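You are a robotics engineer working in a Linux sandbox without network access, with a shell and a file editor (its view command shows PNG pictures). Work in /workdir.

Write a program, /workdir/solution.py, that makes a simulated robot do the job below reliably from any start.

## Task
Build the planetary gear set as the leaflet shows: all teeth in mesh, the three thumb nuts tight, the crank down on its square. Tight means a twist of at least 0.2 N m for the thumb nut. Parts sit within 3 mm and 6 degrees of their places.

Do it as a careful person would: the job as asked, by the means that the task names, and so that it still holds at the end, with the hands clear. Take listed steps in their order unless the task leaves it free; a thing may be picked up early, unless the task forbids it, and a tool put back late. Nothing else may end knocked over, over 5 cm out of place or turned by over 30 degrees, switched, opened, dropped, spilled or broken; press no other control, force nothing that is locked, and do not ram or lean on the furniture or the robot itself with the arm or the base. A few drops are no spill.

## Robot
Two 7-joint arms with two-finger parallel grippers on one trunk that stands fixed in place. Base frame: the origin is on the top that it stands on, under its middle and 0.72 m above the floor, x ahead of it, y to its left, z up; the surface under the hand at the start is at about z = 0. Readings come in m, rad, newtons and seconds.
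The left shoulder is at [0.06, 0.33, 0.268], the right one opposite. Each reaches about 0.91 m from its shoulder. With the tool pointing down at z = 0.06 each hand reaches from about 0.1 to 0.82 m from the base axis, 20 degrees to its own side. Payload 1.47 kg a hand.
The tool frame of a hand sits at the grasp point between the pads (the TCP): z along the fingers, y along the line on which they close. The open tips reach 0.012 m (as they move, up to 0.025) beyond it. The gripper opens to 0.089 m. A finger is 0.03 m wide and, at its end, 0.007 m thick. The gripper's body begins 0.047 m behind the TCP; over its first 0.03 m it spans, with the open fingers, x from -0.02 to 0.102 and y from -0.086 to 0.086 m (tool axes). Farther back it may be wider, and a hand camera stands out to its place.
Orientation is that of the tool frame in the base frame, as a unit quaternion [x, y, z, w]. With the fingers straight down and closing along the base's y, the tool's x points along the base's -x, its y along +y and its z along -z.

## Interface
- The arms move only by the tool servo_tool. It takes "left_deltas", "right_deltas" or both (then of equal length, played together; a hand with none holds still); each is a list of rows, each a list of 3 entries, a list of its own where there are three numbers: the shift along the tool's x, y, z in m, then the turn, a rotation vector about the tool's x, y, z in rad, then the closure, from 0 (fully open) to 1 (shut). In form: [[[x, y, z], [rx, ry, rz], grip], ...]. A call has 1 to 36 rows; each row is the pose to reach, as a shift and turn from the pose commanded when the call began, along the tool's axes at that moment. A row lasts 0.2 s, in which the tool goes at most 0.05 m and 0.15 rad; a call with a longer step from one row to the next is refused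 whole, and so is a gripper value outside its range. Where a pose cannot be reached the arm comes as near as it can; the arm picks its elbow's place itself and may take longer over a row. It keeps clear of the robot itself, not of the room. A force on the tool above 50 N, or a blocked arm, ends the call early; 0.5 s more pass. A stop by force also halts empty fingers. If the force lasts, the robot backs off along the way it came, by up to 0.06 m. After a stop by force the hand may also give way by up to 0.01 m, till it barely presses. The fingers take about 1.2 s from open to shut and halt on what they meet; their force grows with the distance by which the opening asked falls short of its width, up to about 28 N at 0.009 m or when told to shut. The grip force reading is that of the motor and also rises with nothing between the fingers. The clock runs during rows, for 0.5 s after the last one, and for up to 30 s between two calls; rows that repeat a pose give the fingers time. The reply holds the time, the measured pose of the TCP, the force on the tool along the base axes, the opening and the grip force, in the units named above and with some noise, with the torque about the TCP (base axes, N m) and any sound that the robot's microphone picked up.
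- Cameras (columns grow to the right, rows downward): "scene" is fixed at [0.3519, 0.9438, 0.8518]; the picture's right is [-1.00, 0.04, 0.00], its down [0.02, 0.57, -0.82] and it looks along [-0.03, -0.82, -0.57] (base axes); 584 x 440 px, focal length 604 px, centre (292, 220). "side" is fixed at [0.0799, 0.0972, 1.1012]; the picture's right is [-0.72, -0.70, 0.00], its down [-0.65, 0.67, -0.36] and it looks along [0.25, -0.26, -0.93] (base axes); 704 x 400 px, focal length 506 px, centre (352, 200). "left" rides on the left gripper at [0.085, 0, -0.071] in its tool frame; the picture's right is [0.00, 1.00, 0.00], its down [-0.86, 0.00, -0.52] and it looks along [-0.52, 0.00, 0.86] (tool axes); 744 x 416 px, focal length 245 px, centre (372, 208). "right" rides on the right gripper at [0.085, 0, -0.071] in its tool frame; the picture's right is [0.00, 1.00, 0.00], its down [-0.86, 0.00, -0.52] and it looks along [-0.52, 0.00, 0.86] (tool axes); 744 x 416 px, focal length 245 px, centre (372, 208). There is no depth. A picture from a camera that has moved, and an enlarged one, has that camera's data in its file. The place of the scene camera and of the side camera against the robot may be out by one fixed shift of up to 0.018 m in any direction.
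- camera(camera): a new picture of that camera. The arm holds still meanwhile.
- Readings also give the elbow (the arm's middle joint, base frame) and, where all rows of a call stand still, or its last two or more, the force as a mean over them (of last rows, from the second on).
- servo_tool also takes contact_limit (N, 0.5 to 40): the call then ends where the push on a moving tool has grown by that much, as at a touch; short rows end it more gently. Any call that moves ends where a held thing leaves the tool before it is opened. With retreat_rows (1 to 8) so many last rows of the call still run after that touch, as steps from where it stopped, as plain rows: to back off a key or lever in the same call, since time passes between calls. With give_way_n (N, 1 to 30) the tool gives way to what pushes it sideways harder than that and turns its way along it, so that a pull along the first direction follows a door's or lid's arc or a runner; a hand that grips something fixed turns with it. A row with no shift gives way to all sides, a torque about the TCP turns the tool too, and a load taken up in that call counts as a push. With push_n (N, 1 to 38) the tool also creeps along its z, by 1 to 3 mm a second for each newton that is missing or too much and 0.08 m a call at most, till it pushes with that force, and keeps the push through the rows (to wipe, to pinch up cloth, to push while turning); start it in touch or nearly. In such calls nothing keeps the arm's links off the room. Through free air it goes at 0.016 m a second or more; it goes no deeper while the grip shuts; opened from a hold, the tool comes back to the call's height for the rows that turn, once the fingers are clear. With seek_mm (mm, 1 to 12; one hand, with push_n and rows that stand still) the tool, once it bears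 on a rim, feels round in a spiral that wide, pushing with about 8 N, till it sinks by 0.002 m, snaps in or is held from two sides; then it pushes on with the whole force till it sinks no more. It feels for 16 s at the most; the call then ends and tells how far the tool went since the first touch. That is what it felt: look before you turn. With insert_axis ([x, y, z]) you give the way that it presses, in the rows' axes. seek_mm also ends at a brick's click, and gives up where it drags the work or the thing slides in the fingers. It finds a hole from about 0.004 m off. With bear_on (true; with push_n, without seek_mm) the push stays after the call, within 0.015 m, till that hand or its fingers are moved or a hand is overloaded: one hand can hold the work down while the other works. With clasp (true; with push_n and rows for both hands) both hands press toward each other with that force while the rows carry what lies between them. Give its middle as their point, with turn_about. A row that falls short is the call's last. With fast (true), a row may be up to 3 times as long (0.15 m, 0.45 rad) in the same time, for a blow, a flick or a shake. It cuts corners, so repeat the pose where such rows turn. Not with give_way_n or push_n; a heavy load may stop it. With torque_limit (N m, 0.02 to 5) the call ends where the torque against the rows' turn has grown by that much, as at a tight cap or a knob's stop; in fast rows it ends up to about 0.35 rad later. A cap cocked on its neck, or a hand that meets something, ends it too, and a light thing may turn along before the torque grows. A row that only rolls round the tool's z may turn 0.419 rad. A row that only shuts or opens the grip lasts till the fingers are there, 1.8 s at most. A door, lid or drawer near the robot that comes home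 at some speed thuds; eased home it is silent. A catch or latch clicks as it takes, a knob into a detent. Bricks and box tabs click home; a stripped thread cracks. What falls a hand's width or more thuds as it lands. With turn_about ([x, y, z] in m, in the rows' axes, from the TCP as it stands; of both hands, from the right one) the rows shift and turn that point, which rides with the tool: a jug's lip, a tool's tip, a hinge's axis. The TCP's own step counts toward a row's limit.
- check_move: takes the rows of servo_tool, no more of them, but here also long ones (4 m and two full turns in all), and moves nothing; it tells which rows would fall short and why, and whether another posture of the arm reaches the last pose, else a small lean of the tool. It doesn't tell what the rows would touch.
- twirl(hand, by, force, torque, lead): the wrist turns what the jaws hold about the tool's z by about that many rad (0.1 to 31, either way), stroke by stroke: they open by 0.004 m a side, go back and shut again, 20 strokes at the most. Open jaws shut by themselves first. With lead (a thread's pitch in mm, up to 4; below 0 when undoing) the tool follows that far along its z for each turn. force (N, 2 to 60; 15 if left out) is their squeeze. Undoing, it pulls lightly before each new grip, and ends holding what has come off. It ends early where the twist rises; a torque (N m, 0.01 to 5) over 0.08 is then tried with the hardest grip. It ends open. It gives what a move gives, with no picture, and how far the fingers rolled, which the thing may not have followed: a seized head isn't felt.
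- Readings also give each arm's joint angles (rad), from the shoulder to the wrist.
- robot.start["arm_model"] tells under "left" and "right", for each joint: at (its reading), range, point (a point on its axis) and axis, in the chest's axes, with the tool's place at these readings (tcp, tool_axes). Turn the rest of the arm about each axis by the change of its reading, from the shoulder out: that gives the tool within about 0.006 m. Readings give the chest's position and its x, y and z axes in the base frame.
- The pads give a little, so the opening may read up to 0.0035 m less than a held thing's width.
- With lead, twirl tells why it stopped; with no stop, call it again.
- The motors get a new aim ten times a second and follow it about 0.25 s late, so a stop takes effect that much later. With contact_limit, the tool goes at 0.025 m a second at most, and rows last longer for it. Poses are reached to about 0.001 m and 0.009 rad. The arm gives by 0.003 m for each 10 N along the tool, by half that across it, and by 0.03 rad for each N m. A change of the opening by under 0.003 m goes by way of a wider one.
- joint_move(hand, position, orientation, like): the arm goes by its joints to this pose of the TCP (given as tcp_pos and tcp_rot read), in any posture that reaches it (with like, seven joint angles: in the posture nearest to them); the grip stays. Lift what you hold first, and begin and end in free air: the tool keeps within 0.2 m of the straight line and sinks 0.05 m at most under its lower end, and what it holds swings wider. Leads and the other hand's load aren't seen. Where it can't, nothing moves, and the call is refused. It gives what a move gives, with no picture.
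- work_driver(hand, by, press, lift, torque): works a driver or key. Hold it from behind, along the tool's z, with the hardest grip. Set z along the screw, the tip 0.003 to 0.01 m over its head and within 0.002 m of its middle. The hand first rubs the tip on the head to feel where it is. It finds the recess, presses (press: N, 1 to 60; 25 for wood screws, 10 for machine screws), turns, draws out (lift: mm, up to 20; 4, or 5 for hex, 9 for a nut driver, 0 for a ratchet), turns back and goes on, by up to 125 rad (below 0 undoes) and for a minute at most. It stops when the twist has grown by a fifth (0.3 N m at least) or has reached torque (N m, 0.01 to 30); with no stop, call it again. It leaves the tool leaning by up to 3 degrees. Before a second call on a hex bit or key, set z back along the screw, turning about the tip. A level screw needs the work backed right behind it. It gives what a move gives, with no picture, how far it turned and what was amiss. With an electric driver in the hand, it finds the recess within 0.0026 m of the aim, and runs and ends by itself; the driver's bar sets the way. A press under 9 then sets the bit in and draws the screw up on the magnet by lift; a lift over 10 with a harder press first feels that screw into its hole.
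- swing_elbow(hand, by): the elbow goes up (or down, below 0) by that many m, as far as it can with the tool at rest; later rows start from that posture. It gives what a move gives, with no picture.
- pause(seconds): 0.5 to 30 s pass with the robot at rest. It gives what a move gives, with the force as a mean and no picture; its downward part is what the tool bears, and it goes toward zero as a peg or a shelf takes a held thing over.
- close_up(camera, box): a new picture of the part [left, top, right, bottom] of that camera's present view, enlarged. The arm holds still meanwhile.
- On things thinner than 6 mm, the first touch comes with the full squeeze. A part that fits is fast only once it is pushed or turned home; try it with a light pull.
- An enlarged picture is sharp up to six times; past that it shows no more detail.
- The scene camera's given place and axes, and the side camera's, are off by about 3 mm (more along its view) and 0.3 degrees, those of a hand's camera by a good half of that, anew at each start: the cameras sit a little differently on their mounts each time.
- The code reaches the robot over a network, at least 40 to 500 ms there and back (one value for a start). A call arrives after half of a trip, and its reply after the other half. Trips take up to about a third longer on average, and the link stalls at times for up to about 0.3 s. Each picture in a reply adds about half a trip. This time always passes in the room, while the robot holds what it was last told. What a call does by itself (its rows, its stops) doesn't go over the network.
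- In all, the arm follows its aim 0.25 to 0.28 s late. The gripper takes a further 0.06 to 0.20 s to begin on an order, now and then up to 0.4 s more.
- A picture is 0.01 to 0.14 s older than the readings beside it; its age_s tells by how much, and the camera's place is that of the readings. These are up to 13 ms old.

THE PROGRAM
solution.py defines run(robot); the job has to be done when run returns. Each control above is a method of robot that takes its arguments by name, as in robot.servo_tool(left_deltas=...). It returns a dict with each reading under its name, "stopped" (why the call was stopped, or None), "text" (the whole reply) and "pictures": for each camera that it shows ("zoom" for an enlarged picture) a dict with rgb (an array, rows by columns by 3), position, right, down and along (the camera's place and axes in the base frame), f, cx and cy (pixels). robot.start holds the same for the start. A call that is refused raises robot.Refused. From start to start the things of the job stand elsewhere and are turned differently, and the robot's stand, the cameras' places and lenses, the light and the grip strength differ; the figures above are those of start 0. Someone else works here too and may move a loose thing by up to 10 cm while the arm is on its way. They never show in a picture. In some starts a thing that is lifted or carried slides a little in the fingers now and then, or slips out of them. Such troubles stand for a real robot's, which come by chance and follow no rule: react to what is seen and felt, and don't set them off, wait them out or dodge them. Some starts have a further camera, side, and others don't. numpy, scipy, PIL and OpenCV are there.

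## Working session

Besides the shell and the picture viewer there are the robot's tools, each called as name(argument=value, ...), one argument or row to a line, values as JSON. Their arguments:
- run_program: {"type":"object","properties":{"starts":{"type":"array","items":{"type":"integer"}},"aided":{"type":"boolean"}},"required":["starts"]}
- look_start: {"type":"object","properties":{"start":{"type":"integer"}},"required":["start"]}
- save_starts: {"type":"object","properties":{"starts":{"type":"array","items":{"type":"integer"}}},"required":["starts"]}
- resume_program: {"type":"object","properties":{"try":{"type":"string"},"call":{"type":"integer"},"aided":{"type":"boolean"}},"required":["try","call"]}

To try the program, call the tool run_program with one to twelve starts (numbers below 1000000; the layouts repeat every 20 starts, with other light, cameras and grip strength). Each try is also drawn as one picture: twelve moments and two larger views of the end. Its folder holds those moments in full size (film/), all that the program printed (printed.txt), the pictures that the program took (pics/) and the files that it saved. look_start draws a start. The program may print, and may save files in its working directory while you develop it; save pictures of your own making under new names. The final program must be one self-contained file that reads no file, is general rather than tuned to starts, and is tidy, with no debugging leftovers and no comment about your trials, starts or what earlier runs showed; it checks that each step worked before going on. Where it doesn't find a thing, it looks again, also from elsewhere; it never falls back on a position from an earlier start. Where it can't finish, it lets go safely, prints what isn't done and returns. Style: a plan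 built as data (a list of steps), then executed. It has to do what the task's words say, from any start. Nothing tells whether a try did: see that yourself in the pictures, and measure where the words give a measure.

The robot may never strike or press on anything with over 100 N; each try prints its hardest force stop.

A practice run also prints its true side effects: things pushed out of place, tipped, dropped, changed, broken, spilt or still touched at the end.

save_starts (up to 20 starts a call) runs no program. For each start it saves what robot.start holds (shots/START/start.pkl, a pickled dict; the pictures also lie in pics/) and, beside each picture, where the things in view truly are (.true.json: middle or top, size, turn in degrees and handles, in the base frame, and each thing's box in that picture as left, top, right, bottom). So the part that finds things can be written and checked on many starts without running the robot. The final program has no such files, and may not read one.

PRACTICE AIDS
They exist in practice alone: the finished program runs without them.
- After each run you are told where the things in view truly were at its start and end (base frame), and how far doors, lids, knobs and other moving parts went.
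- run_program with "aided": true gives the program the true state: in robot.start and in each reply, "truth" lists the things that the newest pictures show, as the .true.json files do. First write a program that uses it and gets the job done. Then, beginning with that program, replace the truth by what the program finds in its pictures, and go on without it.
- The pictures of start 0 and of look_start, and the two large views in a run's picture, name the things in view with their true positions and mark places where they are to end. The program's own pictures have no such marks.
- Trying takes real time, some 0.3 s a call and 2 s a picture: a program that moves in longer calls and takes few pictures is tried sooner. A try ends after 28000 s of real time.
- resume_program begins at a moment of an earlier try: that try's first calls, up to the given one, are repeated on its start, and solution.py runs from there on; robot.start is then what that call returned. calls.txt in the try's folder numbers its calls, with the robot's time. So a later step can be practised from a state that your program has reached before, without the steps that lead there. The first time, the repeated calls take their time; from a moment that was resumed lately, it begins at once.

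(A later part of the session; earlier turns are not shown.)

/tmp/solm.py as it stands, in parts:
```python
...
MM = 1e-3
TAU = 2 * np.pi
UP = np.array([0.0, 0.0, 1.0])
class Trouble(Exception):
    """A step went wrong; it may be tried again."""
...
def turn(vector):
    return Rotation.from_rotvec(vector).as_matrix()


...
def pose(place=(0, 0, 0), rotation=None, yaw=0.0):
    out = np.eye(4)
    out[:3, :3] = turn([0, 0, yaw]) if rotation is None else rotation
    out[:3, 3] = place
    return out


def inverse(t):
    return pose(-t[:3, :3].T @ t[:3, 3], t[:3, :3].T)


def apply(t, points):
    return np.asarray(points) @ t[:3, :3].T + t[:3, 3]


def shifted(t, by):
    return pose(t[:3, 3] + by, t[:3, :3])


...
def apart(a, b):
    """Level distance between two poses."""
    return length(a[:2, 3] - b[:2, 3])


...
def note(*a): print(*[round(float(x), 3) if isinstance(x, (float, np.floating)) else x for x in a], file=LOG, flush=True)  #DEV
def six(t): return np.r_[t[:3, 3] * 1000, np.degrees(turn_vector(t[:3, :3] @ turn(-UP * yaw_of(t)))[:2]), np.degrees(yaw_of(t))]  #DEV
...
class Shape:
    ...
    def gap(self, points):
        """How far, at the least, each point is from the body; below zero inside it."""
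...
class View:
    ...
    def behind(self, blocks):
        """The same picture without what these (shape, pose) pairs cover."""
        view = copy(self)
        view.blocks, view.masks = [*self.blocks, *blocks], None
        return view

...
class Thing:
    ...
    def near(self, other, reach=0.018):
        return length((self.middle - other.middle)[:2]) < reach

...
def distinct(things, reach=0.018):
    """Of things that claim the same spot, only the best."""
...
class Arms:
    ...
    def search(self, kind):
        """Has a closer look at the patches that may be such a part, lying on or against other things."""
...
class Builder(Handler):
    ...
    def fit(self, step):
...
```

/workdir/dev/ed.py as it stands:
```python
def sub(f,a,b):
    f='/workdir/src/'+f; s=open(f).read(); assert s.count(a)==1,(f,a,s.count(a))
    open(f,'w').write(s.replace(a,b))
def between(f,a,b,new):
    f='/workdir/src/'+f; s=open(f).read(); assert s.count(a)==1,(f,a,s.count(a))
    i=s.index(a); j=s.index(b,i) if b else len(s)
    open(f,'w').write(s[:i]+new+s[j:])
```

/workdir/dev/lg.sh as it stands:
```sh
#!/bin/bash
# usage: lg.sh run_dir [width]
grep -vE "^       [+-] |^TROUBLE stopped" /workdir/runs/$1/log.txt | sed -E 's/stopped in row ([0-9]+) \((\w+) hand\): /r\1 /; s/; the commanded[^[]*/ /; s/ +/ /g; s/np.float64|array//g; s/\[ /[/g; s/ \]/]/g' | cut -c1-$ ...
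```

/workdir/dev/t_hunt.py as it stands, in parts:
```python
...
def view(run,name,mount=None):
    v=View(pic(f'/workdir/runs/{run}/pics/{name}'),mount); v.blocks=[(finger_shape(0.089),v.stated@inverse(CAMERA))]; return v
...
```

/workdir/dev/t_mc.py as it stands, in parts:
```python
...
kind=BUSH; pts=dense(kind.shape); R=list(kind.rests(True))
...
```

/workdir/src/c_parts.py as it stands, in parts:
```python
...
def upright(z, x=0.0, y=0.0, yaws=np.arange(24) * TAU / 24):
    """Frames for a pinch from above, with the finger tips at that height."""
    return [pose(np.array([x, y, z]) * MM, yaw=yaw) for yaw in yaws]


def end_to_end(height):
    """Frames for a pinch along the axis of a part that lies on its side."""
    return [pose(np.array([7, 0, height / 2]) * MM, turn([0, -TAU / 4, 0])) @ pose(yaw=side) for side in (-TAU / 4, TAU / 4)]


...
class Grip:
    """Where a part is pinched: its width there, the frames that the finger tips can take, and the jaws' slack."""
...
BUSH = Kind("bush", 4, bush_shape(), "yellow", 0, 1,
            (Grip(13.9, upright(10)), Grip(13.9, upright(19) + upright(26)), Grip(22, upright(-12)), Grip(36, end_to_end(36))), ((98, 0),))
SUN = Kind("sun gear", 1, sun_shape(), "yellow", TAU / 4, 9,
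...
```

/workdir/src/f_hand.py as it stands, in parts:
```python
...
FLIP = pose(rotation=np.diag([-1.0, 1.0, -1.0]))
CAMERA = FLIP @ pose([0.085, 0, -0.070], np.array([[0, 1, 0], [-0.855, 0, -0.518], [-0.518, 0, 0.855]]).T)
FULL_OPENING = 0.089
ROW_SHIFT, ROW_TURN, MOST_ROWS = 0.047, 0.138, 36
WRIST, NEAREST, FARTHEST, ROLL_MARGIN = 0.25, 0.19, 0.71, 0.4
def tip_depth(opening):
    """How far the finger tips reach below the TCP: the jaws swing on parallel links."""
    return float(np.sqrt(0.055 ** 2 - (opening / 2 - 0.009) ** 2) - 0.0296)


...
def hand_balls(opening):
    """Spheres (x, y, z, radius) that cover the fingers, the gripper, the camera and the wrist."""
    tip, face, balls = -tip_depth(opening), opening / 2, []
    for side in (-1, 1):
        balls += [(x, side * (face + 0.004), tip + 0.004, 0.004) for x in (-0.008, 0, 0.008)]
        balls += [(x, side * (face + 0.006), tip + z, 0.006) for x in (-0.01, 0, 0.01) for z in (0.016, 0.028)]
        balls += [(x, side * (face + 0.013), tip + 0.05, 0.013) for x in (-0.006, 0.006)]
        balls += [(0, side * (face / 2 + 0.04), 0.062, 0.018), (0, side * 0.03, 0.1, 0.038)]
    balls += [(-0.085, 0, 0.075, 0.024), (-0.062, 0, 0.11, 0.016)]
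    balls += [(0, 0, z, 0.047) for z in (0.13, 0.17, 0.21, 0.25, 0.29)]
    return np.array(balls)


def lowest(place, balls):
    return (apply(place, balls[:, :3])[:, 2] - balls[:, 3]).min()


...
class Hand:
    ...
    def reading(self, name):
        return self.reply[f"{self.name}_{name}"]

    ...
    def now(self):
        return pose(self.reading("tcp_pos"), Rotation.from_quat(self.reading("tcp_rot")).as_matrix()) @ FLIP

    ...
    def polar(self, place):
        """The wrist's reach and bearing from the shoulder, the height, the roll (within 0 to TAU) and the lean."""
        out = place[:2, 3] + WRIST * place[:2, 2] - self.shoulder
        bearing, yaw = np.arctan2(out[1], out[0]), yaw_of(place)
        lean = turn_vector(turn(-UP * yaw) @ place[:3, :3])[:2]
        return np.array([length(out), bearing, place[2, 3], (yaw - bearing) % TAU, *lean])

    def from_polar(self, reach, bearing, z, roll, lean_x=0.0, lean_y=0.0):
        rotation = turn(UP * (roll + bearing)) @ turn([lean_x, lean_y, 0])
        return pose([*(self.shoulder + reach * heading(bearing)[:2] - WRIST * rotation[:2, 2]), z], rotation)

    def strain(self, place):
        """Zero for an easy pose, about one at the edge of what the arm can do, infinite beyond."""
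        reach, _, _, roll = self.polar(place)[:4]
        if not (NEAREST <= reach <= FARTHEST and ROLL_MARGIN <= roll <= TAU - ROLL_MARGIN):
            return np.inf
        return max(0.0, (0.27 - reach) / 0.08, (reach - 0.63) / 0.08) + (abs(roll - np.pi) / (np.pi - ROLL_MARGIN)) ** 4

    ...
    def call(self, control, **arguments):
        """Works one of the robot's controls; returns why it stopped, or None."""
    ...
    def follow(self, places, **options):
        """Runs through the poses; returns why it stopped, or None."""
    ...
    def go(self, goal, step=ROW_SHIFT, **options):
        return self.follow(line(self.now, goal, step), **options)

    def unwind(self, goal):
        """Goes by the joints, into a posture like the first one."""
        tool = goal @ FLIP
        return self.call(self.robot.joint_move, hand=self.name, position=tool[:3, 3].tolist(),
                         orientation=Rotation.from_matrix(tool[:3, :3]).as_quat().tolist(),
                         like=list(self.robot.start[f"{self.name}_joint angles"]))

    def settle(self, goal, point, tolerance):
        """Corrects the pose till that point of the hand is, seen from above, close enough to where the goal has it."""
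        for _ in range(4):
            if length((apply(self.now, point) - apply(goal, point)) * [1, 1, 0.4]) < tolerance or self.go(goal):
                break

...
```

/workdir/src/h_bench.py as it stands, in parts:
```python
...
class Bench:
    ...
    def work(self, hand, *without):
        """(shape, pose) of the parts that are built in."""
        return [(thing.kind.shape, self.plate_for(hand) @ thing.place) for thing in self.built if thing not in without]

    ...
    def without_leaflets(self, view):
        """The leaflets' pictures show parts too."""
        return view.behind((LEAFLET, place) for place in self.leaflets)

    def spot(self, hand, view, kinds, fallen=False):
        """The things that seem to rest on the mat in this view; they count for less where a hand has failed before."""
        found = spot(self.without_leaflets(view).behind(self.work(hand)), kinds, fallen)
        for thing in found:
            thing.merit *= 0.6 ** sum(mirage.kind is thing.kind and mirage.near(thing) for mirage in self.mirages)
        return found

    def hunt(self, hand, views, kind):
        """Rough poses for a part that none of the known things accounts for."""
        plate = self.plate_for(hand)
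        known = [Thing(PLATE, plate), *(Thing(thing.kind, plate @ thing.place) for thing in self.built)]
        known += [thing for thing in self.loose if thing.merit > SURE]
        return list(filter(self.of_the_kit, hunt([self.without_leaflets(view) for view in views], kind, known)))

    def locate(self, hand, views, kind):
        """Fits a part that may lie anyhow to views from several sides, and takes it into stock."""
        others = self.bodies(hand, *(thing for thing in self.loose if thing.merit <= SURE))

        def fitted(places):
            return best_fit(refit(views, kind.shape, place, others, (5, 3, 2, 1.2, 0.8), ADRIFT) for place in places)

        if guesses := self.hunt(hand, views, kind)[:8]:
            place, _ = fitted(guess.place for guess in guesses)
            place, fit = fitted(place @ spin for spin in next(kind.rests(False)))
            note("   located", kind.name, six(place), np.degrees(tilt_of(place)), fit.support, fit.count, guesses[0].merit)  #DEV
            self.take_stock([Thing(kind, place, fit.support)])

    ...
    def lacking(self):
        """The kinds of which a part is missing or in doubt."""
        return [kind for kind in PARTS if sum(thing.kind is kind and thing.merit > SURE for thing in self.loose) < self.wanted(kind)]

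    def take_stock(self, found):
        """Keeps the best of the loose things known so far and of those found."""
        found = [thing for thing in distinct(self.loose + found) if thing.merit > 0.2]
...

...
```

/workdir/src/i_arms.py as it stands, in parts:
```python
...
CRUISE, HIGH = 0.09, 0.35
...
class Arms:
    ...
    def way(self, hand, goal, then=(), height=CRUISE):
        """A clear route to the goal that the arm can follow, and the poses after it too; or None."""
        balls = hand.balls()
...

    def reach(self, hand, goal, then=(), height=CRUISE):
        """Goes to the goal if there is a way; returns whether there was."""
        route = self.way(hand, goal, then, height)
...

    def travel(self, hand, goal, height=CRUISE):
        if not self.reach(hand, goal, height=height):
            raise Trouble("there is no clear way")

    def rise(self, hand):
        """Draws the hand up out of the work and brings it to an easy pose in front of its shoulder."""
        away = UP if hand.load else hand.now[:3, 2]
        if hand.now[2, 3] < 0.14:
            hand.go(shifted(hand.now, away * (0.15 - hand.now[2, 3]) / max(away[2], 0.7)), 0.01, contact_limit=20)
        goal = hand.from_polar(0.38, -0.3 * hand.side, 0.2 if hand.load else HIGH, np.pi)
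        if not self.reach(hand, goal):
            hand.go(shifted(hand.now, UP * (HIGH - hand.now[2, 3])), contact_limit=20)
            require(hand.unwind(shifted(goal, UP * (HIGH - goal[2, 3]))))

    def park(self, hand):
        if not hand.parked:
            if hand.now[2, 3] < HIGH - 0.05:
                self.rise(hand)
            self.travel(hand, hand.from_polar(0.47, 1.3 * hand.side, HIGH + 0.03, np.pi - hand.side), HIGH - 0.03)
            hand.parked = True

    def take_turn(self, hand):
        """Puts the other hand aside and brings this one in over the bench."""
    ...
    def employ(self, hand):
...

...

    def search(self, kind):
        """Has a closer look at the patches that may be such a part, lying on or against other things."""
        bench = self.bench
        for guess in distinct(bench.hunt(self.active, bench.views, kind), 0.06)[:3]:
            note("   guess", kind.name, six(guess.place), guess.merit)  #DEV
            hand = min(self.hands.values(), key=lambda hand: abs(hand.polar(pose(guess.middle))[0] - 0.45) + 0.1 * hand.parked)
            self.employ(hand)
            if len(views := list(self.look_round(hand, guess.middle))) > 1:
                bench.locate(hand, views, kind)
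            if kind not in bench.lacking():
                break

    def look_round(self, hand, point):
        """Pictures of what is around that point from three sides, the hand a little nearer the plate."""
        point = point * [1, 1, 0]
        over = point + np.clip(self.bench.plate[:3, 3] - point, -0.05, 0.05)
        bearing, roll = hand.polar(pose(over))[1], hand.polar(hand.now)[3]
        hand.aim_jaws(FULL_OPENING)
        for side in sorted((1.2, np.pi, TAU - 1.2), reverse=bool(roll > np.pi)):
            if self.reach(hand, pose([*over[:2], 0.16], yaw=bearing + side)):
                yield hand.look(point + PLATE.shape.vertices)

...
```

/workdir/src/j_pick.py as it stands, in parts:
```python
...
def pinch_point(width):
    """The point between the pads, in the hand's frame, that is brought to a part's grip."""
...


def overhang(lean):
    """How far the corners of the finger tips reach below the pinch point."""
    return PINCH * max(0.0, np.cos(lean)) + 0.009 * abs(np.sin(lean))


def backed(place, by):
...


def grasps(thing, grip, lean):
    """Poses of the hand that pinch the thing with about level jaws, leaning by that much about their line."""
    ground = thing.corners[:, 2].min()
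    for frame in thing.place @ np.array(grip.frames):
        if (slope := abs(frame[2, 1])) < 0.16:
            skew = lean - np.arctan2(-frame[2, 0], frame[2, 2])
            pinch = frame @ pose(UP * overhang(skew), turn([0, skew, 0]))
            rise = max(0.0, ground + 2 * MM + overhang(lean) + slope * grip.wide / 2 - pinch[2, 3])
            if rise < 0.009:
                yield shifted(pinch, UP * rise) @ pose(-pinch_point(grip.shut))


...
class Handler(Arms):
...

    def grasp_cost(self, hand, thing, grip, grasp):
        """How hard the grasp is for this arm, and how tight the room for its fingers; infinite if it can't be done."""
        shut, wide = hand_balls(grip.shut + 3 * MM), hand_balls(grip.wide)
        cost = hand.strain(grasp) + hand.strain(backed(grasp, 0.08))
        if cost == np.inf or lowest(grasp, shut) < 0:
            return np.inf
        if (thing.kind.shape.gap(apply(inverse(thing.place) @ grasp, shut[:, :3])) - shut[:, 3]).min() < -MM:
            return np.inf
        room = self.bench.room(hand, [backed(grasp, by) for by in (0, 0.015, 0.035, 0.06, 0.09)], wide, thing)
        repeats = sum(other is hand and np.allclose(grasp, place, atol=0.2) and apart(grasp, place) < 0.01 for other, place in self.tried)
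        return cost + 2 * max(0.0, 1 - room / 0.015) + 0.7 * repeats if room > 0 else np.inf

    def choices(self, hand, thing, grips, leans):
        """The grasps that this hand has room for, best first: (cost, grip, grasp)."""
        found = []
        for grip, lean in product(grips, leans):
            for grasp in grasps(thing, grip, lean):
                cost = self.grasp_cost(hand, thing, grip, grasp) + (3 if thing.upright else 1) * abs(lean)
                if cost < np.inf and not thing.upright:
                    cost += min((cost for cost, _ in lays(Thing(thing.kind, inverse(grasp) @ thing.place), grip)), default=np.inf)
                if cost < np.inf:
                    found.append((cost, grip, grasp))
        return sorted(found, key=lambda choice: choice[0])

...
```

```bash
cd /workdir; dev/lg.sh 016_start5 190 | tail -60; echo ======; dev/lg.sh 016_start8 190 | tail -70
```

```text
 down [-0.29 0.71 39.8] [-1.2, 0.0, -0.1] [0.02, 0.04, 0.02] 13.7
 worked None [-24.69 43.52 31.93 -0.56 0.08 164.69]
 down [-0.98 1.69 0.49] [0.1, -3.2, 1.3] [-0.09, 0.02, 0.0] 13.3
 plate [0.13 -0.21 0.22 -0.97] 0.833 412 [406.34 -140.44 0.41 0. 0. 0.]
 inspect bush [-0.15 0.66 1.98 -0.1] 0.765 176
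STEP bush on stud 3 599.5
 approach right [270.09 245.33 35.36 0. 0. -105.] 0.0 13.9 18 [0]
 seen [269.86 245.78 -0. 0. 0. -0.] 0.816 [(([270., 246., 0., 0.]), (0.45)), (([255., 354., 0., 0.]), (0.1))]
 close [269.93 245.64 -0. 0. 0. -0.01] [0.07 -0.13 -0.07] 0.9 271
 gripped [-0.22 0.22 0.64 -0.09 0.07 0.14] 13.0 [0.2, -0.3, -1.1] 28.0
DROPPED mat bush [312.97 63.] 0.6
TROUBLE dropped 622.0 [307. 54.8 132.2 26.98 -21.32 -128.37] 0.0
 stock [406.45 -140.45 0. 0. 0. -0.] [567.16 -141.67 0. 0. 0. 0.04] [526.5 488.26 0. 0. 0. 0.15] ['bush']
 guess bush [323.58 108.26 10.01 -85.08 61.05 -23.58] 2.896
 located bush [323.46 107.37 10.33 -77.54 58.73 -132.54] 97.271 0.726 687 2.951
 stock [406.45 -140.45 0. 0. 0. -0.] [567.16 -141.67 0. 0. 0. 0.04] [526.5 488.26 0. 0. 0. 0.15] []
 TRUTH flanged bush [334. 122. 9.] 98 -39.0
 approach left [350.75 145.97 28.53 -30.48 16.67 -128.11] 3.361 13.9 18 [1]
 seen [323.42 107.32 10.33 -77.16 59.23 -132.91] 0.65 []
 close [323.3 107.54 10.33 -77.41 58.9 -132.67] [-0.18 0.26 4.29] 0.839 280
 stock [406.45 -140.45 0. 0. 0. -0.] [567.16 -141.67 0. 0. 0. 0.04] [526.5 488.26 0. 0. 0. 0.15] ['bush']
 guess bush [325.31 108. 14.79 -93.32 59.95 -6.69] 2.891
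 located bush [323.4 107.3 10.21 -77.97 58.73 3.98] 97.615 0.672 681 2.953
 stock [406.45 -140.45 0. 0. 0. -0.] [567.16 -141.67 0. 0. 0. 0.04] [526.5 488.26 0. 0. 0. 0.15] []
 TRUTH flanged bush [334. 122. 9.] 98 -39.0
 approach left [341.35 133.04 28. -29.75 17.62 -127.69] 3.633 13.9 18 [0]
 seen [323.15 106.96 10.21 -77.22 59.72 3.25] 0.637 []
 close [323.13 106.84 10.21 -77.98 58.72 3.99] [-0.2 0.03 12.92] 0.874 280
 stock [406.45 -140.45 0. 0. 0. -0.] [567.16 -141.67 0. 0. 0. 0.04] [526.5 488.26 0. 0. 0. 0.15] ['bush']
 guess bush [324.79 107.38 10.72 -79.19 61.74 124.5] 2.771
 located bush [323.3 107.5 10.17 -76.82 59.13 59.34] 96.939 0.727 687 2.898
 stock [406.45 -140.45 0. 0. 0. -0.] [567.16 -141.67 0. 0. 0. 0.04] [526.5 488.26 0. 0. 0. 0.15] []
 TRUTH flanged bush [334. 122. 9.] 98 -39.0
 approach left [353.7 143.76 28.73 -23.24 26.14 -126.3] 3.533 13.9 18 [1]
 seen [323.63 107.56 10.17 -76.49 59.56 59.03] 0.644 []
 close [323.63 107.88 10.17 -77.18 58.66 59.7] [-0.17 0.45 11.72] 0.883 280
 stock [406.45 -140.45 0. 0. 0. -0.] [567.16 -141.67 0. 0. 0. 0.04] [526.5 488.26 0. 0. 0. 0.15] ['bush']
 guess bush [325.71 108.56 15.01 -92.44 65.27 -41.54] 2.695
 located bush [323.42 107.38 10.34 -76.9 58.81 -7.08] 96.814 0.717 683 2.938
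 stock [406.45 -140.45 0. 0. 0. -0.] [567.16 -141.67 0. 0. 0. 0.04] [526.5 488.26 0. 0. 0. 0.15] []
 TRUTH flanged bush [334. 122. 9.] 98 -39.0
 approach left [354.72 148.2 23.98 -40.8 31.53 52.71] 4.285 13.9 18 [1]
 seen [323.82 107.82 11.54 -77.72 59.7 52.47] 0.698 [(([324., 108., -78., 60.]), (0.07)), (([276., 341., -94., 27.]), (0.13))]
 close [323.44 107.85 11.54 -78. 59.33 52.75] [-0.45 0.08 4.8] 0.839 250
 stock [406.45 -140.45 0. 0. 0. -0.] [567.16 -141.67 0. 0. 0. 0.04] [526.5 488.26 0. 0. 0. 0.15] ['bush']
 guess bush [324.46 107.62 12.01 -84.31 59.98 -9.94] 2.876
 located bush [323.35 107.14 10.52 -76.9 59.1 -74.46] 96.987 0.716 687 2.908
 stock [406.45 -140.45 0. 0. 0. -0.] [567.16 -141.67 0. 0. 0. 0.04] [526.5 488.26 0. 0. 0. 0.15] []
 TRUTH flanged bush [334. 122. 9.] 98 -39.0
 approach left [344.29 130.63 29.35 -22.59 26.98 -126.05] 3.772 13.9 18 [0]
 seen [323.87 107.55 10.52 -76.88 59.13 -74.48] 0.597 []
 close [323.95 108.37 10.52 -77.2 58.71 -74.17] [0.01 0.88 5.48] 0.903 278
 stock [406.45 -140.45 0. 0. 0. -0.] [567.16 -141.67 0. 0. 0. 0.04] [526.5 488.26 0. 0. 0. 0.15] ['bush']
 guess bush [325.03 106.41 10.72 -81.6 54.12 27.89] 2.862
 located bush [323.31 107.33 10.12 -77.16 58.92 34.8] 97.085 0.747 685 2.905
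 stock [406.45 -140.45 0. 0. 0. -0.] [567.16 -141.67 0. 0. 0. 0.04] [526.5 488.26 0. 0. 0. 0.15] []
 TRUTH flanged bush [334. 122. 9.] 98 -39.0
 approach left [351.36 145.41 27.65 -28.95 18.73 -127.88] 4.342 13.9 18 [1]
 seen [323.38 107.09 10.12 -76.71 59.51 34.35] 0.659 []
 close [323.84 108.07 10.12 -77.3 58.74 34.93] [0.32 1.08 10.07] 0.85 278
======
SCENARIO {0: 'edge', 1: 'plate', 2: 'mat', 3: 'plate'}
STEP bush on the middle pin 0.0
 stock [406.41 11.77 0. 0. 0. 0.04] [568.36 10.99 0. 0. 0. -0.01] [527.91 638.38 0. 0. 0. 0.2] []
calibrate left [0.18 0.13 -0.37 -0.7 1.61 0.71 0.18 -1.42 1.55] 0.8 1831
 approach left [308.52 350.7 35.36 0. 0. 180.] 0.52 13.9 18 [0]
 seen [307.86 351.59 0. 0. 0. -0.] 0.696 [(([308., 352., 0., 0.]), (0.34))]
 close [308.15 351.7 0. 0. 0. 0.01] [0.29 0.1 0.25] 0.943 271
 gripped [0.25 0.4 -0.26 -0.23 -0.11 -0.01] 13.5 [-0.2, 0.3, -0.6] 27.5
DROPPED edge bush [371.36 -74.42] 0.5
TROUBLE dropped 92.5 [363.2 -75.4 133.2 -0.88 -28.7 178.34] 0.1
 plate [-0.13 0.13 0.01 0.11] 0.607 592 [406.46 10.49 0.01 0. 0. 0.13]
 inspect bush [0.24 0.19 1.14 0.] 0.044 280
 plate [0.16 -0.19 -0.31 -0.72] 0.897 608 [406.62 10.3 -0.3 0. 0. 0.09]
 inspect bush [0.03 -0.13 -0.43 -0.] 0.055 245
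 plate [-0.12 -0.1 -0.08 0.61] 0.896 623 [406.5 10.2 -0.38 0. 0. 0.12]
 inspect bush [-0.02 -0.01 0.09 0.] 0.027 280
 stock [406.59 10.35 0. 0. 0. 0.12] [568.36 10.99 0. 0. 0. -0.01] [527.91 638.38 0. 0. 0. 0.2] ['bush']
 guess bush [387.24 -108.42 6.8 38.91 78.72 14.23] 2.739
 located bush [386.88 -109.75 10.4 45.36 86.13 16.55] 97.344 0.639 616 2.968
 stock [406.59 10.35 0. 0. 0. 0.12] [568.36 10.99 0. 0. 0. -0.01] [527.91 638.38 0. 0. 0. 0.2] []
 TRUTH flanged bush [402. -118. 9.] 98 -90.0
 TRUTH lower arm [311. -659. 67.] 3 -90.0
 approach left [403.62 -121.96 29.07 3.42 6.5 62.23] 9.905 36 18 [3]
 seen [386.1 -110.64 11.54 44.38 87.38 -26.93] 0.811 [(([386., -111., 44., 87.]), (0.28))]
 close [386.34 -110.5 11.54 44.32 87.41 -26.89] [0.25 0.15 0.71] 0.841 128
 gripped [0.05 0.04 -0.15 -0.17 0.05 0.15] 35.8 [-0.3, 0.3, 0.5] 27.3
 in hand [0.12 -0.03 -0.44] [0.09 -0.04 0.11] 0.939 145
 set down [239.79 -239.5 11.18 -90.38 -0.13 90.28] [239.9 -222. 32.7 -0.11 0.11 -179.89] 0.134 35.8
 approach left [239.77 -203.8 24.82 -51.57 0. 90.] 2.451 13.9 18 [0]
 seen [240.61 -237.87 11.54 -97.97 -2.6 91.52] 0.544 [(([241., -238., -98., -3.]), (0.28))]
 close [240.53 -237.58 11.54 -98. -0.26 90.15] [0.34 0.29 -23.95] 0.892 248
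 check: 17 left hand would fall short: row 9, 10, 11, 12, 13, 14, 15, 1 ... (row 9: joint 1, 6 at its end (1 is at the shoulder); short by 0.032 m and 0.035 rad; another posture of the arm r
 check: 19 left hand would fall short: row 9, 10, 11, 12, 13, 14, 15, 1 ... (row 9: joint 1, 6 at its end (1 is at the shoulder); short by 0.021 m and 0.017 rad; another posture of the arm r
 check: 17 left hand would fall short: row 12, 13, 14, 15, 16, 17 (row ... (row 12: joint 1, 6 at its end (1 is at the shoulder); short by 0.022 m and 0.017 rad; another posture of the arm r
 check: 17 left hand would fall short: row 12, 13, 14, 15, 16, 17 (row ... (row 12: joint 1, 6 at its end (1 is at the shoulder); short by 0.022 m and 0.017 rad; another posture of the arm r
 TRUTH flanged bush [240. -221. 9.] 98 27.0
 TRUTH lower arm [311. -659. 67.] 3 -90.0
TROUBLE there is no clear way 257.1 [423.1 215.3 350.9 0.11 -0.02 162.64] 37.6
 check: 17 left hand would fall short: row 9, 10, 11, 12, 13, 14, 15, 1 ... (row 9: joint 1, 6 at its end (1 is at the shoulder); short by 0.031 m and 0.035 rad; another posture of the arm r
 check: 19 left hand would fall short: row 9, 10, 11, 12, 13, 14, 15, 1 ... (row 9: joint 1, 6 at its end (1 is at the shoulder); short by 0.021 m and 0.017 rad; another posture of the arm r
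 check: 17 left hand would fall short: row 12, 13, 14, 15, 16, 17 (row ... (row 12: joint 1, 6 at its end (1 is at the shoulder); short by 0.028 m and 0.017 rad; another posture of the arm r
 check: 17 left hand would fall short: row 12, 13, 14, 15, 16, 17 (row ... (row 12: joint 1, 6 at its end (1 is at the shoulder); short by 0.028 m and 0.017 rad; another posture of the arm r
 TRUTH flanged bush [240. -221. 9.] 98 27.0
 TRUTH lower arm [311. -659. 67.] 3 -90.0
TROUBLE there is no clear way 260.2 [423.4 217.1 349.8 0.21 -0.15 162.64] 43.7
 check: 17 left hand would fall short: row 9, 10, 11, 12, 13, 14, 15, 1 ... (row 9: joint 1, 6 at its end (1 is at the shoulder); short by 0.031 m and 0.035 rad; another posture of the arm r
 check: 19 left hand would fall short: row 9, 10, 11, 12, 13, 14, 15, 1 ... (row 9: joint 1, 6 at its end (1 is at the shoulder); short by 0.021 m and 0.017 rad; another posture of the arm r
 check: 16 left hand would fall short: row 11, 12, 13, 14, 15, 16 (row ... (row 11: joint 1, 6 at its end (1 is at the shoulder); short by 0.023 m and 0.017 rad; another posture of the arm r
 check: 16 left hand would fall short: row 11, 12, 13, 14, 15, 16 (row ... (row 11: joint 1, 6 at its end (1 is at the shoulder); short by 0.023 m and 0.017 rad; another posture of the arm r
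 TRUTH flanged bush [240. -221. 9.] 98 27.0
 TRUTH lower arm [311. -659. 67.] 3 -90.0
TROUBLE there is no clear way 263.3 [423.7 218. 351. 0.23 -0.03 163.09] 49.7
 check: 17 left hand would fall short: row 9, 10, 11, 12, 13, 14, 15, 1 ... (row 9: joint 1, 6 at its end (1 is at the shoulder); short by 0.03 m and 0.017 rad; another posture of the arm re
 check: 19 left hand would fall short: row 9, 10, 11, 12, 13, 14, 15, 1 ... (row 9: joint 1, 6 at its end (1 is at the shoulder); short by 0.021 m and 0.017 rad; another posture of the arm r
 check: 16 left hand would fall short: row 11, 12, 13, 14, 15, 16 (row ... (row 11: joint 1, 6 at its end (1 is at the shoulder); short by 0.012 m and 0.017 rad; another posture of the arm r
 check: 16 left hand would fall short: row 11, 12, 13, 14, 15, 16 (row ... (row 11: joint 1, 6 at its end (1 is at the shoulder); short by 0.012 m and 0.017 rad; another posture of the arm r
 TRUTH flanged bush [240. -221. 9.] 98 27.0
 TRUTH lower arm [311. -659. 67.] 3 -90.0
TROUBLE there is no clear way 266.4 [422.9 217.8 351. 0.15 0.21 162.62] 55.6
 check: 17 left hand would fall short: row 9, 10, 11, 12, 13, 14, 15, 1 ... (row 9: joint 1, 6 at its end (1 is at the shoulder); short by 0.03 m and 0.017 rad; another posture of the arm re
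 check: 19 left hand would fall short: row 9, 10, 11, 12, 13, 14, 15, 1 ... (row 9: joint 1, 6 at its end (1 is at the shoulder); short by 0.021 m and 0.017 rad; another posture of the arm r
 check: 17 left hand would fall short: row 12, 13, 14, 15, 16, 17 (row ... (row 12: joint 1, 6 at its end (1 is at the shoulder); short by 0.022 m and 0.017 rad; another posture of the arm r
 check: 17 left hand would fall short: row 12, 13, 14, 15, 16, 17 (row ... (row 12: joint 1, 6 at its end (1 is at the shoulder); short by 0.022 m and 0.017 rad; another posture of the arm r
 TRUTH flanged bush [240. -221. 9.] 98 27.0
 TRUTH lower arm [311. -659. 67.] 3 -90.0
TROUBLE there is no clear way 269.4 [423.4 217.3 349.7 0.08 -0.24 162.62] 61.7
```

```bash
cd /workdir; grep -E "stop:" runs/016_start5/log.txt | cut -c1-420 | head -12; echo; grep -n "set down\|approach\|gripped\|fell short" runs/016_start8/log.txt | cut -c1-200; sed -n 1,200p runs/016_start8/calls.txt | cut -c1-170 | tail -60
```

```text
21:   approach left [308.52 350.7   35.36   0.     0.   180.  ] 0.52 13.9 18 [0]
24:   gripped [ 0.25  0.4  -0.26 -0.23 -0.11 -0.01] 13.5 [-0.2, 0.3, -0.6] 27.5
67:   approach left [ 403.62 -121.96   29.07    3.42    6.5    62.23] 9.905 36 18 [3]
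70:   gripped [ 0.05  0.04 -0.15 -0.17  0.05  0.15] 35.8 [-0.3, 0.3, 0.5] 27.3
72:   set down [ 239.79 -239.5    11.18  -90.38   -0.13   90.28] [ 239.9  -222.     32.7    -0.11    0.11 -179.89] 0.134 35.8
73:   approach left [ 239.77 -203.8    24.82  -51.57    0.     90.  ] 2.451 13.9 18 [0]
102 212.6 s servo_tool
103 214.6 s servo_tool
104 216.0 s servo_tool
105 216.2 s close_up
106 218.3 s check_move
107 222.8 s servo_tool
108 228.6 s servo_tool
109 229.9 s servo_tool
110 231.2 s servo_tool
111 232.3 s check_move
112 236.6 s servo_tool
113 236.8 s camera
114 238.6 s servo_tool
115 242.2 s servo_tool
116 242.4 s close_up
117 245.1 s servo_tool
118 246.2 s servo_tool
119 253.8 s servo_tool
120 254.1 s check_move
121 257.1 s servo_tool
122 257.3 s check_move
123 257.5 s check_move
124 257.7 s check_move
125 257.9 s check_move
126 258.0 s camera
127 259.2 s servo_tool
128 259.4 s check_move
129 260.2 s servo_tool
130 260.4 s check_move
131 260.6 s check_move
132 260.8 s check_move
133 261.0 s check_move
134 261.1 s camera
135 262.3 s servo_tool
136 262.4 s check_move
137 263.3 s servo_tool
138 263.5 s check_move
139 263.7 s check_move
140 263.9 s check_move
141 264.0 s check_move
142 264.2 s camera
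143 265.4 s servo_tool
144 265.5 s check_move
145 266.4 s servo_tool
146 266.6 s check_move
147 266.7 s check_move
148 266.9 s check_move
149 267.1 s check_move
150 267.3 s camera
151 268.4 s servo_tool
152 268.6 s check_move
153 269.4 s servo_tool
154 269.6 s check_move
155 269.8 s check_move
156 270.0 s check_move
157 270.2 s check_move
158 270.4 s camera
159 271.5 s servo_tool
160 271.7 s check_move
161 272.6 s servo_tool
```

```bash
cd /workdir; grep -E "^TROUBLE stopped" runs/016_start5/log.txt | cut -c1-520 | head -7; grep -E "^TROUBLE stopped" runs/016_start8/log.txt | cut -c1-520 | head; grep -hE "^TROUBLE stopped" runs/016_start[03]/log.txt | cut -c1-520 | head; grep -hE "approach.*" runs/016_start[03]/log.txt | cut -c1-140
```

```text
TROUBLE stopped in row 8 (left hand): the force on the tool changed by as much as was asked; the commanded pose now lies on the row's line, as far along as the tool got 691.7 [ 352.8   148.6    30.7   -30.26   16.63 -128.37] 31.9
TROUBLE stopped in row 8 (left hand): the force on the tool changed by as much as was asked; the commanded pose now lies on the row's line, as far along as the tool got 778.6 [ 340.8   133.3    30.5   -29.45   17.66 -127.57] 31.6
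TROUBLE stopped in row 8 (left hand): the force on the tool changed by as much as was asked; the commanded pose now lies on the row's line, as far along as the tool got 872.2 [ 355.8   145.5    31.2   -22.95   26.19 -126.17] 30.8
TROUBLE stopped in row 8 (left hand): the force on the tool changed by as much as was asked; the commanded pose now lies on the row's line, as far along as the tool got 972.0 [355.5  149.8   27.4  -40.83  31.47  52.33] 31.7
TROUBLE stopped in row 8 (left hand): the force on the tool changed by as much as was asked; the commanded pose now lies on the row's line, as far along as the tool got 1067.0 [ 346.2   132.5    31.4   -22.59   26.48 -125.74] 31.6
TROUBLE stopped in row 8 (left hand): the force on the tool changed by as much as was asked; the commanded pose now lies on the row's line, as far along as the tool got 1157.5 [ 352.4   146.9    30.    -29.01   18.88 -128.05] 31.4
TROUBLE stopped in row 8 (left hand): the force on the tool changed by as much as was asked; the commanded pose now lies on the row's line, as far along as the tool got 245.1 [ 239.9  -201.2    27.2   -51.75   -0.33   90.54] 31.6
TROUBLE stopped in row 8 (right hand): the force on the tool changed by as much as was asked; the commanded pose now lies on the row's line, as far along as the tool got 558.4 [ 496.5  -269.4    30.1   -29.91   17.   -113.59] 31.7
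TROUBLE stopped in row 8 (right hand): the force on the tool changed by as much as was asked; the commanded pose now lies on the row's line, as far along as the tool got 934.5 [ 494.5  -268.2    31.    -33.69    9.26 -115.35] 31.9
TROUBLE stopped in row 8 (right hand): the force on the tool changed by as much as was asked; the commanded pose now lies on the row's line, as far along as the tool got 1222.6 [ 493.7  -268.4    30.9   -33.37    9.47 -115.42] 32.3
TROUBLE stopped in row 8 (right hand): the force on the tool changed by as much as was asked; the commanded pose now lies on the row's line, as far along as the tool got 1498.4 [ 494.7  -268.9    29.8   -32.     12.55 -114.95] 32.0
TROUBLE stopped in row 8 (right hand): the force on the tool changed by as much as was asked; the commanded pose now lies on the row's line, as far along as the tool got 557.4 [348.5  -60.4   38.7   -8.3  -41.75 169.53] 31.1
TROUBLE stopped in row 8 (right hand): the force on the tool changed by as much as was asked; the commanded pose now lies on the row's line, as far along as the tool got 850.4 [460.4  186.3   28.3   -4.77 -51.37 170.44] 31.6
TROUBLE stopped in row 8 (left hand): the force on the tool changed by as much as was asked; the commanded pose now lies on the row's line, as far along as the tool got 940.8 [459.4  185.5   31.3    1.59 -43.31 169.25] 31.1
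TROUBLE stopped in row 7 (right hand): the force on the tool changed by as much as was asked; the commanded pose now lies on the row's line, as far along as the tool got 1063.7 [449.1  185.6   28.6   -3.97 -51.65 170.69] 32.4
TROUBLE stopped in row 8 (left hand): the force on the tool changed by as much as was asked; the commanded pose now lies on the row's line, as far along as the tool got 1231.8 [459.6  184.    31.     0.57 -43.29 169.39] 32.5
   approach left [314.78   1.1   35.36   0.     0.   120.  ] 0.0 13.9 18 [0]
   approach right [ 286.82   45.33   35.36    0.      0.   -120.  ] 0.0 13.9 18 [0]
   approach right [ 266.56  153.57   35.36    0.      0.   -120.  ] 0.0 13.9 18 [0]
   approach right [337.   -11.65  28.65 -20.17  -0.04 -96.37] 4.152 13.9 18 [0]
   approach right [ 240.8  -138.88   35.36    0.      0.   -135.  ] 0.167 13.9 18 [0]
   approach right [ 495.94 -270.73   27.75  -29.82   17.38 -114.39] 3.562 13.9 18 [0]
   approach right [ 129.6   -10.47   35.36    0.      0.   -135.  ] 0.004 13.9 18 [0]
   approach right [ 493.82 -269.85   27.76  -33.43    9.52 -115.53] 3.58 13.9 18 [0]
   approach right [216.17 -13.43  28.21  -3.17 -19.8   -8.22] 4.85 13.9 18 [0]
   approach right [ 280.84   79.53   35.36    0.      0.   -120.  ] 0.0 13.9 18 [0]
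   approach right [ 493.61 -269.39   29.11  -33.54    9.29 -115.64] 2.776 13.9 18 [0]
   approach right [ 264.98  339.57   48.76   40.66  -15.17 -120.26] 7.831 22 18 [2]
   approach right [ 494.34 -270.01   27.56  -32.13   12.36 -114.52] 3.619 13.9 18 [0]
   approach right [ 494.5  -275.17   29.29  -16.46   12.2  -114.2 ] 3.79 13.9 18 [0]
   approach right [ 239.33 -140.4    35.36    0.      0.   -135.  ] 0.22 13.9 18 [0]
   approach left [ 363.9  -137.3    42.02   14.75  -31.21   19.33] 3.767 13.9 18 [0]
   approach left [ 238.8  -141.72   35.36    0.      0.    105.  ] 0.0 13.9 18 [0]
   approach left [281.9   65.98  35.36   0.     0.   150.  ] 0.387 13.9 18 [0]
   approach left [281.18  67.04  35.36   0.     0.   135.  ] 0.386 13.9 18 [0]
   approach left [ 339.26  115.71   35.36    0.      0.   -180.  ] 0.983 13.9 18 [0]
   approach left [ 398.61 -103.34   43.67    0.08   -0.19  113.6 ] 0.814 13.9 18 [0]
   approach left [535.3   17.42  35.36   0.     0.    90.  ] 1.602 13.9 18 [0]
   approach left [339.7  303.59  35.36   0.     0.   180.  ] 0.0 13.9 18 [0]
   approach left [299.1  125.89  35.36   0.     0.   135.  ] 0.0 13.9 18 [0]
   approach right [350.75 -61.36  35.42  -7.61 -42.29 170.33] 4.175 13.9 18 [1]
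   approach right [357.96 -60.99  38.36  -7.37 -19.03 -10.03] 6.094 13.9 18 [1]
   approach right [ 420.22 -177.83   35.36    0.      0.   -120.  ] 0.006 13.9 18 [0]
   approach right [461.41 185.51  25.12  -4.77 -51.42 170.44] 2.499 13.9 18 [1]
   approach left [462.99 184.22  27.43   1.98 -43.66 169.66] 3.047 13.9 18 [1]
   approach right [454.36 186.56  25.44  -3.96 -51.52 170.56] 3.215 13.9 18 [1]
   approach left [462.96 183.99  27.86   1.55 -43.54 170.41] 3.744 13.9 18 [1]
   approach right [471.87 184.93  26.63  -6.2  -42.52 172.41] 3.681 13.9 18 [0]
   approach right [ 361.68 -338.47   35.36    0.      0.    180.  ] 0.0 13.9 18 [0]
   approach left [250.44 -43.84  35.36   0.     0.   135.  ] 0.503 13.9 18 [0]
```

```bash
cd /workdir; cat py; cat > /tmp/t1.py <<'E'
import numpy as np,re,glob
from scipy.spatial.transform import Rotation as R
def tip(o): return np.sqrt(55**2-(o/2-9)**2)-29.6
for f in sorted(glob.glob('/workdir/runs/016*/log.txt')):
  for l in open(f):
    if l.startswith('TROUBLE stopped'):
        m=re.search(r'\[(.*)\] ([\d.]+)',l); v=np.array(m.group(1).split(),float); o=float(m.group(2))
        rot=R.from_rotvec(np.radians([v[3],v[4],0])).as_matrix()@R.from_rotvec([0,0,np.radians(v[5])]).as_matrix()
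        out=[]
        for w,dz in ((15,0),(15,1),(12,1)):
            P=np.array([(x,s*(o/2+t),-tip(o)-dz) for x in(-w,w) for s in(-1,1) for t in (0,7)])
            out.append((P@rot.T)[:,2].min()+v[2])
        print(f[14:25],v,np.degrees(np.arccos(rot[2,2])).round(1),'slope',rot[2,1].round(3),np.round(out,2))
E
./py /tmp/t1.py
```

```text
#!/bin/sh
016_start0/ [ 496.5  -269.4    30.1   -29.91   17.   -113.59] 34.4 slope -0.059 [-0.29 -1.11  0.57]
016_start0/ [ 494.5  -268.2    31.    -33.69    9.26 -115.35] 34.9 slope 0.099 [-0.2  -1.02  0.67]
016_start0/ [ 493.7  -268.4    30.9   -33.37    9.47 -115.42] 34.7 slope 0.095 [-0.21 -1.03  0.65]
016_start0/ [ 494.7  -268.9    29.8   -32.     12.55 -114.95] 34.4 slope 0.035 [-0.05 -0.87  0.82]
016_start3/ [348.5  -60.4   38.7   -8.3  -41.75 169.53] 42.6 slope 0.009 [ 9.93  9.19 11.22]
016_start3/ [460.4  186.3   28.3   -4.77 -51.37 170.44] 51.6 slope -0.058 [-0.27 -0.89  1.46]
016_start3/ [459.4  185.5   31.3    1.59 -43.31 169.25] 43.3 slope -0.153 [-0.37 -1.1   0.91]
016_start3/ [449.1  185.6   28.6   -3.97 -51.65 170.69] 51.8 slope -0.067 [-0.12 -0.74  1.61]
016_start3/ [459.6  184.    31.     0.57 -43.29 169.39] 43.3 slope -0.135 [-0.36 -1.09  0.92]
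016_start5/ [ 352.8   148.6    30.7   -30.26   16.63 -128.37] 34.5 slope 0.094 [-0.41 -1.23  0.44]
016_start5/ [ 340.8   133.3    30.5   -29.45   17.66 -127.57] 34.3 slope 0.065 [-0.01 -0.84  0.84]
016_start5/ [ 355.8   145.5    31.2   -22.95   26.19 -126.17] 34.8 slope -0.125 [-0.49 -1.32  0.36]
016_start5/ [355.5  149.8   27.4  -40.83  31.47  52.33] 51.6 slope -0.001 [ 0.11 -0.51  1.84]
016_start5/ [ 346.2   132.5    31.4   -22.59   26.48 -125.74] 34.8 slope -0.136 [-0.53 -1.35  0.31]
016_start5/ [ 352.4   146.9    30.    -29.01   18.88 -128.05] 34.6 slope 0.049 [-0.18 -1.    0.7 ]
016_start8/ [ 239.9  -201.2    27.2   -51.75   -0.33   90.54] 51.8 slope 0.002 [-0.1  -0.72  1.64]
```

```bash
cd /workdir; cat > /tmp/e.py <<'E'
from ed import *
sub('f_hand.py',"for x in (-0.008, 0, 0.008)]","for x in (-0.012, -0.004, 0.004, 0.012)]")
sub('f_hand.py','''def lowest(place, balls):''','''def pad_points(opening):
    """For each pad, points on its face that are well within its rim."""
    grid = list(product(np.linspace(-0.011, 0.011, 9), np.linspace(0.004, 0.019, 6) - tip_depth(opening)))
    return [np.array([(x, side * opening / 2, z) for x, z in grid]) for side in (-1, 1)]


def lowest(place, balls):''')
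between('f_hand.py','    def unwind(self, goal):','    def settle(','''    def unwind(self, goal):
        """Goes by the joints, into a posture with the elbow up and no twist in the arm."""
        tool, bearing = goal @ FLIP, self.polar(goal)[1]
        return self.call(self.robot.joint_move, hand=self.name, position=tool[:3, 3].tolist(),
                         orientation=Rotation.from_matrix(tool[:3, :3]).as_quat().tolist(),
                         like=[-self.side * float(bearing), 0.0, 0.0, 1.8, 0.0, 1.4, 0.0])

''')
sub('j_pick.py',"+ 0.009 * abs(np.sin(lean))","+ FINGER_WIDTH / 2 * abs(np.sin(lean))")
sub('f_hand.py',"FULL_OPENING = 0.089\n","FULL_OPENING, FINGER_WIDTH = 0.089, 0.03\n")
sub('j_pick.py','''slope * grip.wide / 2 - pinch[2, 3])
            if rise < 0.009:
                yield shifted(pinch, UP * rise) @ pose(-pinch_point(grip.shut))
''','''slope * (grip.wide / 2 + 0.007) - pinch[2, 3])
            yield shifted(pinch, UP * rise) @ pose(-pinch_point(grip.shut))
''')
between('j_pick.py','    def grasp_cost(','    def choices(','''    def grasp_cost(self, hand, thing, grip, grasp):
        """How hard the grasp is for this arm, how slight the hold and how tight the room; infinite if it can't be done."""
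        shut, wide = hand_balls(grip.shut + 3 * MM), hand_balls(grip.wide)
        cost = hand.strain(grasp) + hand.strain(backed(grasp, 0.08))
        if cost == np.inf or lowest(grasp, shut) < 0:
            return np.inf
        shape, on_thing = thing.kind.shape, inverse(thing.place) @ grasp
        hold = min((shape.gap(apply(on_thing, pad)) < 0.7 * MM).sum() for pad in pad_points(grip.shut))
        if hold < 2 or (shape.gap(apply(on_thing, shut[:, :3])) - shut[:, 3]).min() < -MM:
            return np.inf
        room = self.bench.room(hand, [backed(grasp, by) for by in (0, 0.015, 0.035, 0.06, 0.09)], wide, thing)
        repeats = sum(other is hand and np.allclose(grasp, place, atol=0.2) and apart(grasp, place) < 0.01 for other, place in self.tried)
        return cost + 3 / hold + 2 * max(0.0, 1 - room / 0.015) + 0.7 * repeats if room > 0 else np.inf

''')
sub('c_parts.py','''    return [pose(np.array([7, 0, height / 2]) * MM, turn([0, -TAU / 4, 0])) @ pose(yaw=side) for side in (-TAU / 4, TAU / 4)]''',
'''    across = pose(np.array([7, 0, height / 2]) * MM, turn([0, -TAU / 4, 0]))
    return [pose(yaw=spin) @ across @ pose(yaw=side) for spin in np.arange(8) * TAU / 8 for side in (-TAU / 4, TAU / 4)]''')
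sub('c_parts.py','''(Grip(13.9, upright(10)), Grip(13.9, upright(19) + upright(26)), Grip(22, upright(-12)), Grip(36, end_to_end(36))), ((98, 0),))''',
'''(Grip(13.9, upright(10)), Grip(13.9, upright(4) + upright(18) + upright(26)), Grip(22, upright(-12) + upright(-24)),
             Grip(36, end_to_end(36))), ((98, 0),))''')
between('i_arms.py','    def travel(','    def park(','''    def travel(self, hand, goal, height=CRUISE):
        if not self.reach(hand, goal, height=height):
            self.rise(hand)
            if not self.reach(hand, goal, height=height):
                raise Trouble("there is no clear way")

    def rise(self, hand):
        """Draws the hand up out of the work and brings it to an easy pose in front of its shoulder."""
        away = UP if hand.load else hand.now[:3, 2]
        if hand.now[2, 3] < 0.14:
            hand.go(shifted(hand.now, away * (0.15 - hand.now[2, 3]) / max(away[2], 0.7)), 0.01, contact_limit=20)
        low, high = (hand.from_polar(0.38, -0.3 * hand.side, z, np.pi) for z in (0.2, HIGH))
        route = self.way(hand, low if hand.load else high)
        if not route or hand.follow(route):
            hand.go(shifted(hand.now, UP * (HIGH - hand.now[2, 3])), contact_limit=20)
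        if hand.now[2, 3] > HIGH - 0.03:
            note("   unwind from", hand.reading("joint angles"))  #DEV
            with suppress(Trouble):
                hand.unwind(high)
            note("            to", hand.reading("joint angles"), six(hand.now))  #DEV

''')
between('i_arms.py','    def search(self, kind):','    def look_round(','''    def search(self, kind):
        """Has a closer look at the patches that may be such a part, lying on or against other things."""
        bench = self.bench
        guesses = distinct(bench.hunt(self.active, bench.views, kind), 0.06)
        for guess in sorted(guesses, key=lambda guess: -guess.merit * bench.trust(guess, 0.07))[:3]:
            note("   guess", kind.name, six(guess.place), guess.merit)  #DEV
            hand = min(self.hands.values(), key=lambda hand: abs(hand.polar(pose(guess.middle))[0] - 0.45) + 0.1 * hand.parked)
            self.employ(hand)
            if len(views := list(self.look_round(hand, guess.middle))) > 1:
                bench.locate(hand, views, kind)
            if kind not in bench.lacking():
                break
            bench.mirages.append(guess)

''')
between('h_bench.py','    def spot(self, hand','    def hunt(self','''    def trust(self, thing, reach=0.018):
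        """Less than one where such a part has been looked or reached for in vain."""
        return 0.6 ** sum(mirage.kind is thing.kind and mirage.near(thing, reach) for mirage in self.mirages)

    def spot(self, hand, view, kinds, fallen=False):
        """The things that seem to rest on the mat in this view."""
        found = spot(self.without_leaflets(view).behind(self.work(hand)), kinds, fallen)
        return [replace(thing, merit=thing.merit * self.trust(thing)) for thing in found]

''')
sub('h_bench.py','''            self.take_stock([Thing(kind, place, fit.support)])''','''            if fit.support > 0.3:
                self.take_stock([Thing(kind, place, fit.support)])''')
E
./py /tmp/e.py; cat dev/t_mc.py; cat dev/t_hunt.py | head -50
```

```text
from t_hunt import *
import collections
b=builder(); be=b.bench; be.plate=pose([0.406,-0.04,0]); be.leaflets=[pose([0.57,-0.04,0])]
rng=np.random.default_rng(1)
def dense(shape):
    p=rng.uniform(shape.vertices.min(0),shape.vertices.max(0),(4000,3)); return np.vstack([p[shape.gap(p)<0][:300],shape.vertices[::2]])
kind=BUSH; pts=dense(kind.shape); R=list(kind.rests(True))
for n in (0,1,3):
  be.built=[Thing(s.kind,s.place()) for s in PLAN[:n]]
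  for ri in (0,1):
    c=collections.Counter(); bad=[]
    while sum(c.values())<30:
        rest=pose(yaw=rng.uniform(0,TAU))@R[ri][0]
        xy=rng.normal(0,0.035,2); place=shifted(rest,be.plate[:3,3]+[*xy,0.01]-apply(rest,kind.shape.middle)*[1,1,0])
        be.loose=[]
        if min(s.gap(apply(inverse(p)@place,pts)).min() for s,p in be.bodies(b.active))<0: continue
        th=Thing(kind,place); be.loose=[th]; tier='none'
        for k,(grips,leans) in enumerate(ways_to_grip(th)):
            if any(b.choices(h,th,grips,leans) for h in b.hands.values()): tier=k; break
        c[tier]+=1
        if tier=='none': bad.append(six(inverse(be.plate)@place)[[0,1,5]].round().tolist())
    print(n,ri,dict(c),bad)
from vis import *
import time
G=load_src(); globals().update({k:v for k,v in G.items() if not k.startswith('__')})
def pic(path):
    d=json.load(open(path+'.json')); d['rgb']=cv2.imread(path+'.png')[...,::-1].copy(); return d
def view(run,name,mount=None):
    v=View(pic(f'/workdir/runs/{run}/pics/{name}'),mount); v.blocks=[(finger_shape(0.089),v.stated@inverse(CAMERA))]; return v
class R:
    class Refused(Exception): pass
def builder():
    r=R(); r.start=pickle.load(open('/workdir/shots/0/start.pkl','rb')); return Builder(r)
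if __name__=='__main__':
    run='015_start116'; b=builder(); be=b.bench
    M={'left':np.array([-0.33,0.05,0.,1.42,2.43,1.86])/1000,'right':np.array([-0.17,-0.18,2.26,0.87,-0.35,0.09])/1000}
    be.plate=pose([0.4056,-0.0401,0],yaw=-0.001); be.disturbed=True
    for built,names,zooms,zh in (([PLAN[0]],'103_right 107_right 110_right 118_left 122_left','086_zoom 089_zoom 093_zoom','left'),
                              (PLAN[:3],'428_right 431_right 434_right 442_left 445_left','418_zoom 421_zoom 424_zoom','right')):
        be.built=[Thing(s.kind,s.place()) for s in built]; be.loose=[]
        be.views=[view(run,n,M[n[4:]]) for n in names.split()]
        be.leaflets=find_leaflets(be.views); hand=b.hands[zh]; t=time.time()
        found=[t for v in be.views for t in be.spot(hand,v,PARTS)]
        be.take_stock(list(filter(be.on_the_mat,found))); print('spot',time.time()-t,[k.name for k in be.lacking()]); t=time.time()
        for g in distinct(be.hunt(hand,be.views,BUSH),0.06)[:4]: print(six(g.place),g.merit)
        print('hunt',time.time()-t); t=time.time()
        vs=[view(run,n,M[zh]) for n in zooms.split()]
        for g in be.hunt(hand,vs,BUSH)[:8]: print('  ',six(g.place),g.merit)
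        print('hunt',time.time()-t); t=time.time()
        be.locate(hand,vs,BUSH); print('locate',time.time()-t); t=time.time()
        th=[t for t in be.loose if t.kind is BUSH and not be.on_the_mat(t)][0]; print(six(th.place),th.merit)
        for grips,leans in ways_to_grip(th):
            for h in b.hands.values():
                ch=b.choices(h,th,grips,leans); print(h.name,len(ch),[(round(c,2),g.width,g.slack,six(p).round()) for c,g,p in ch[:1]],round(time.time()-t,1))
```

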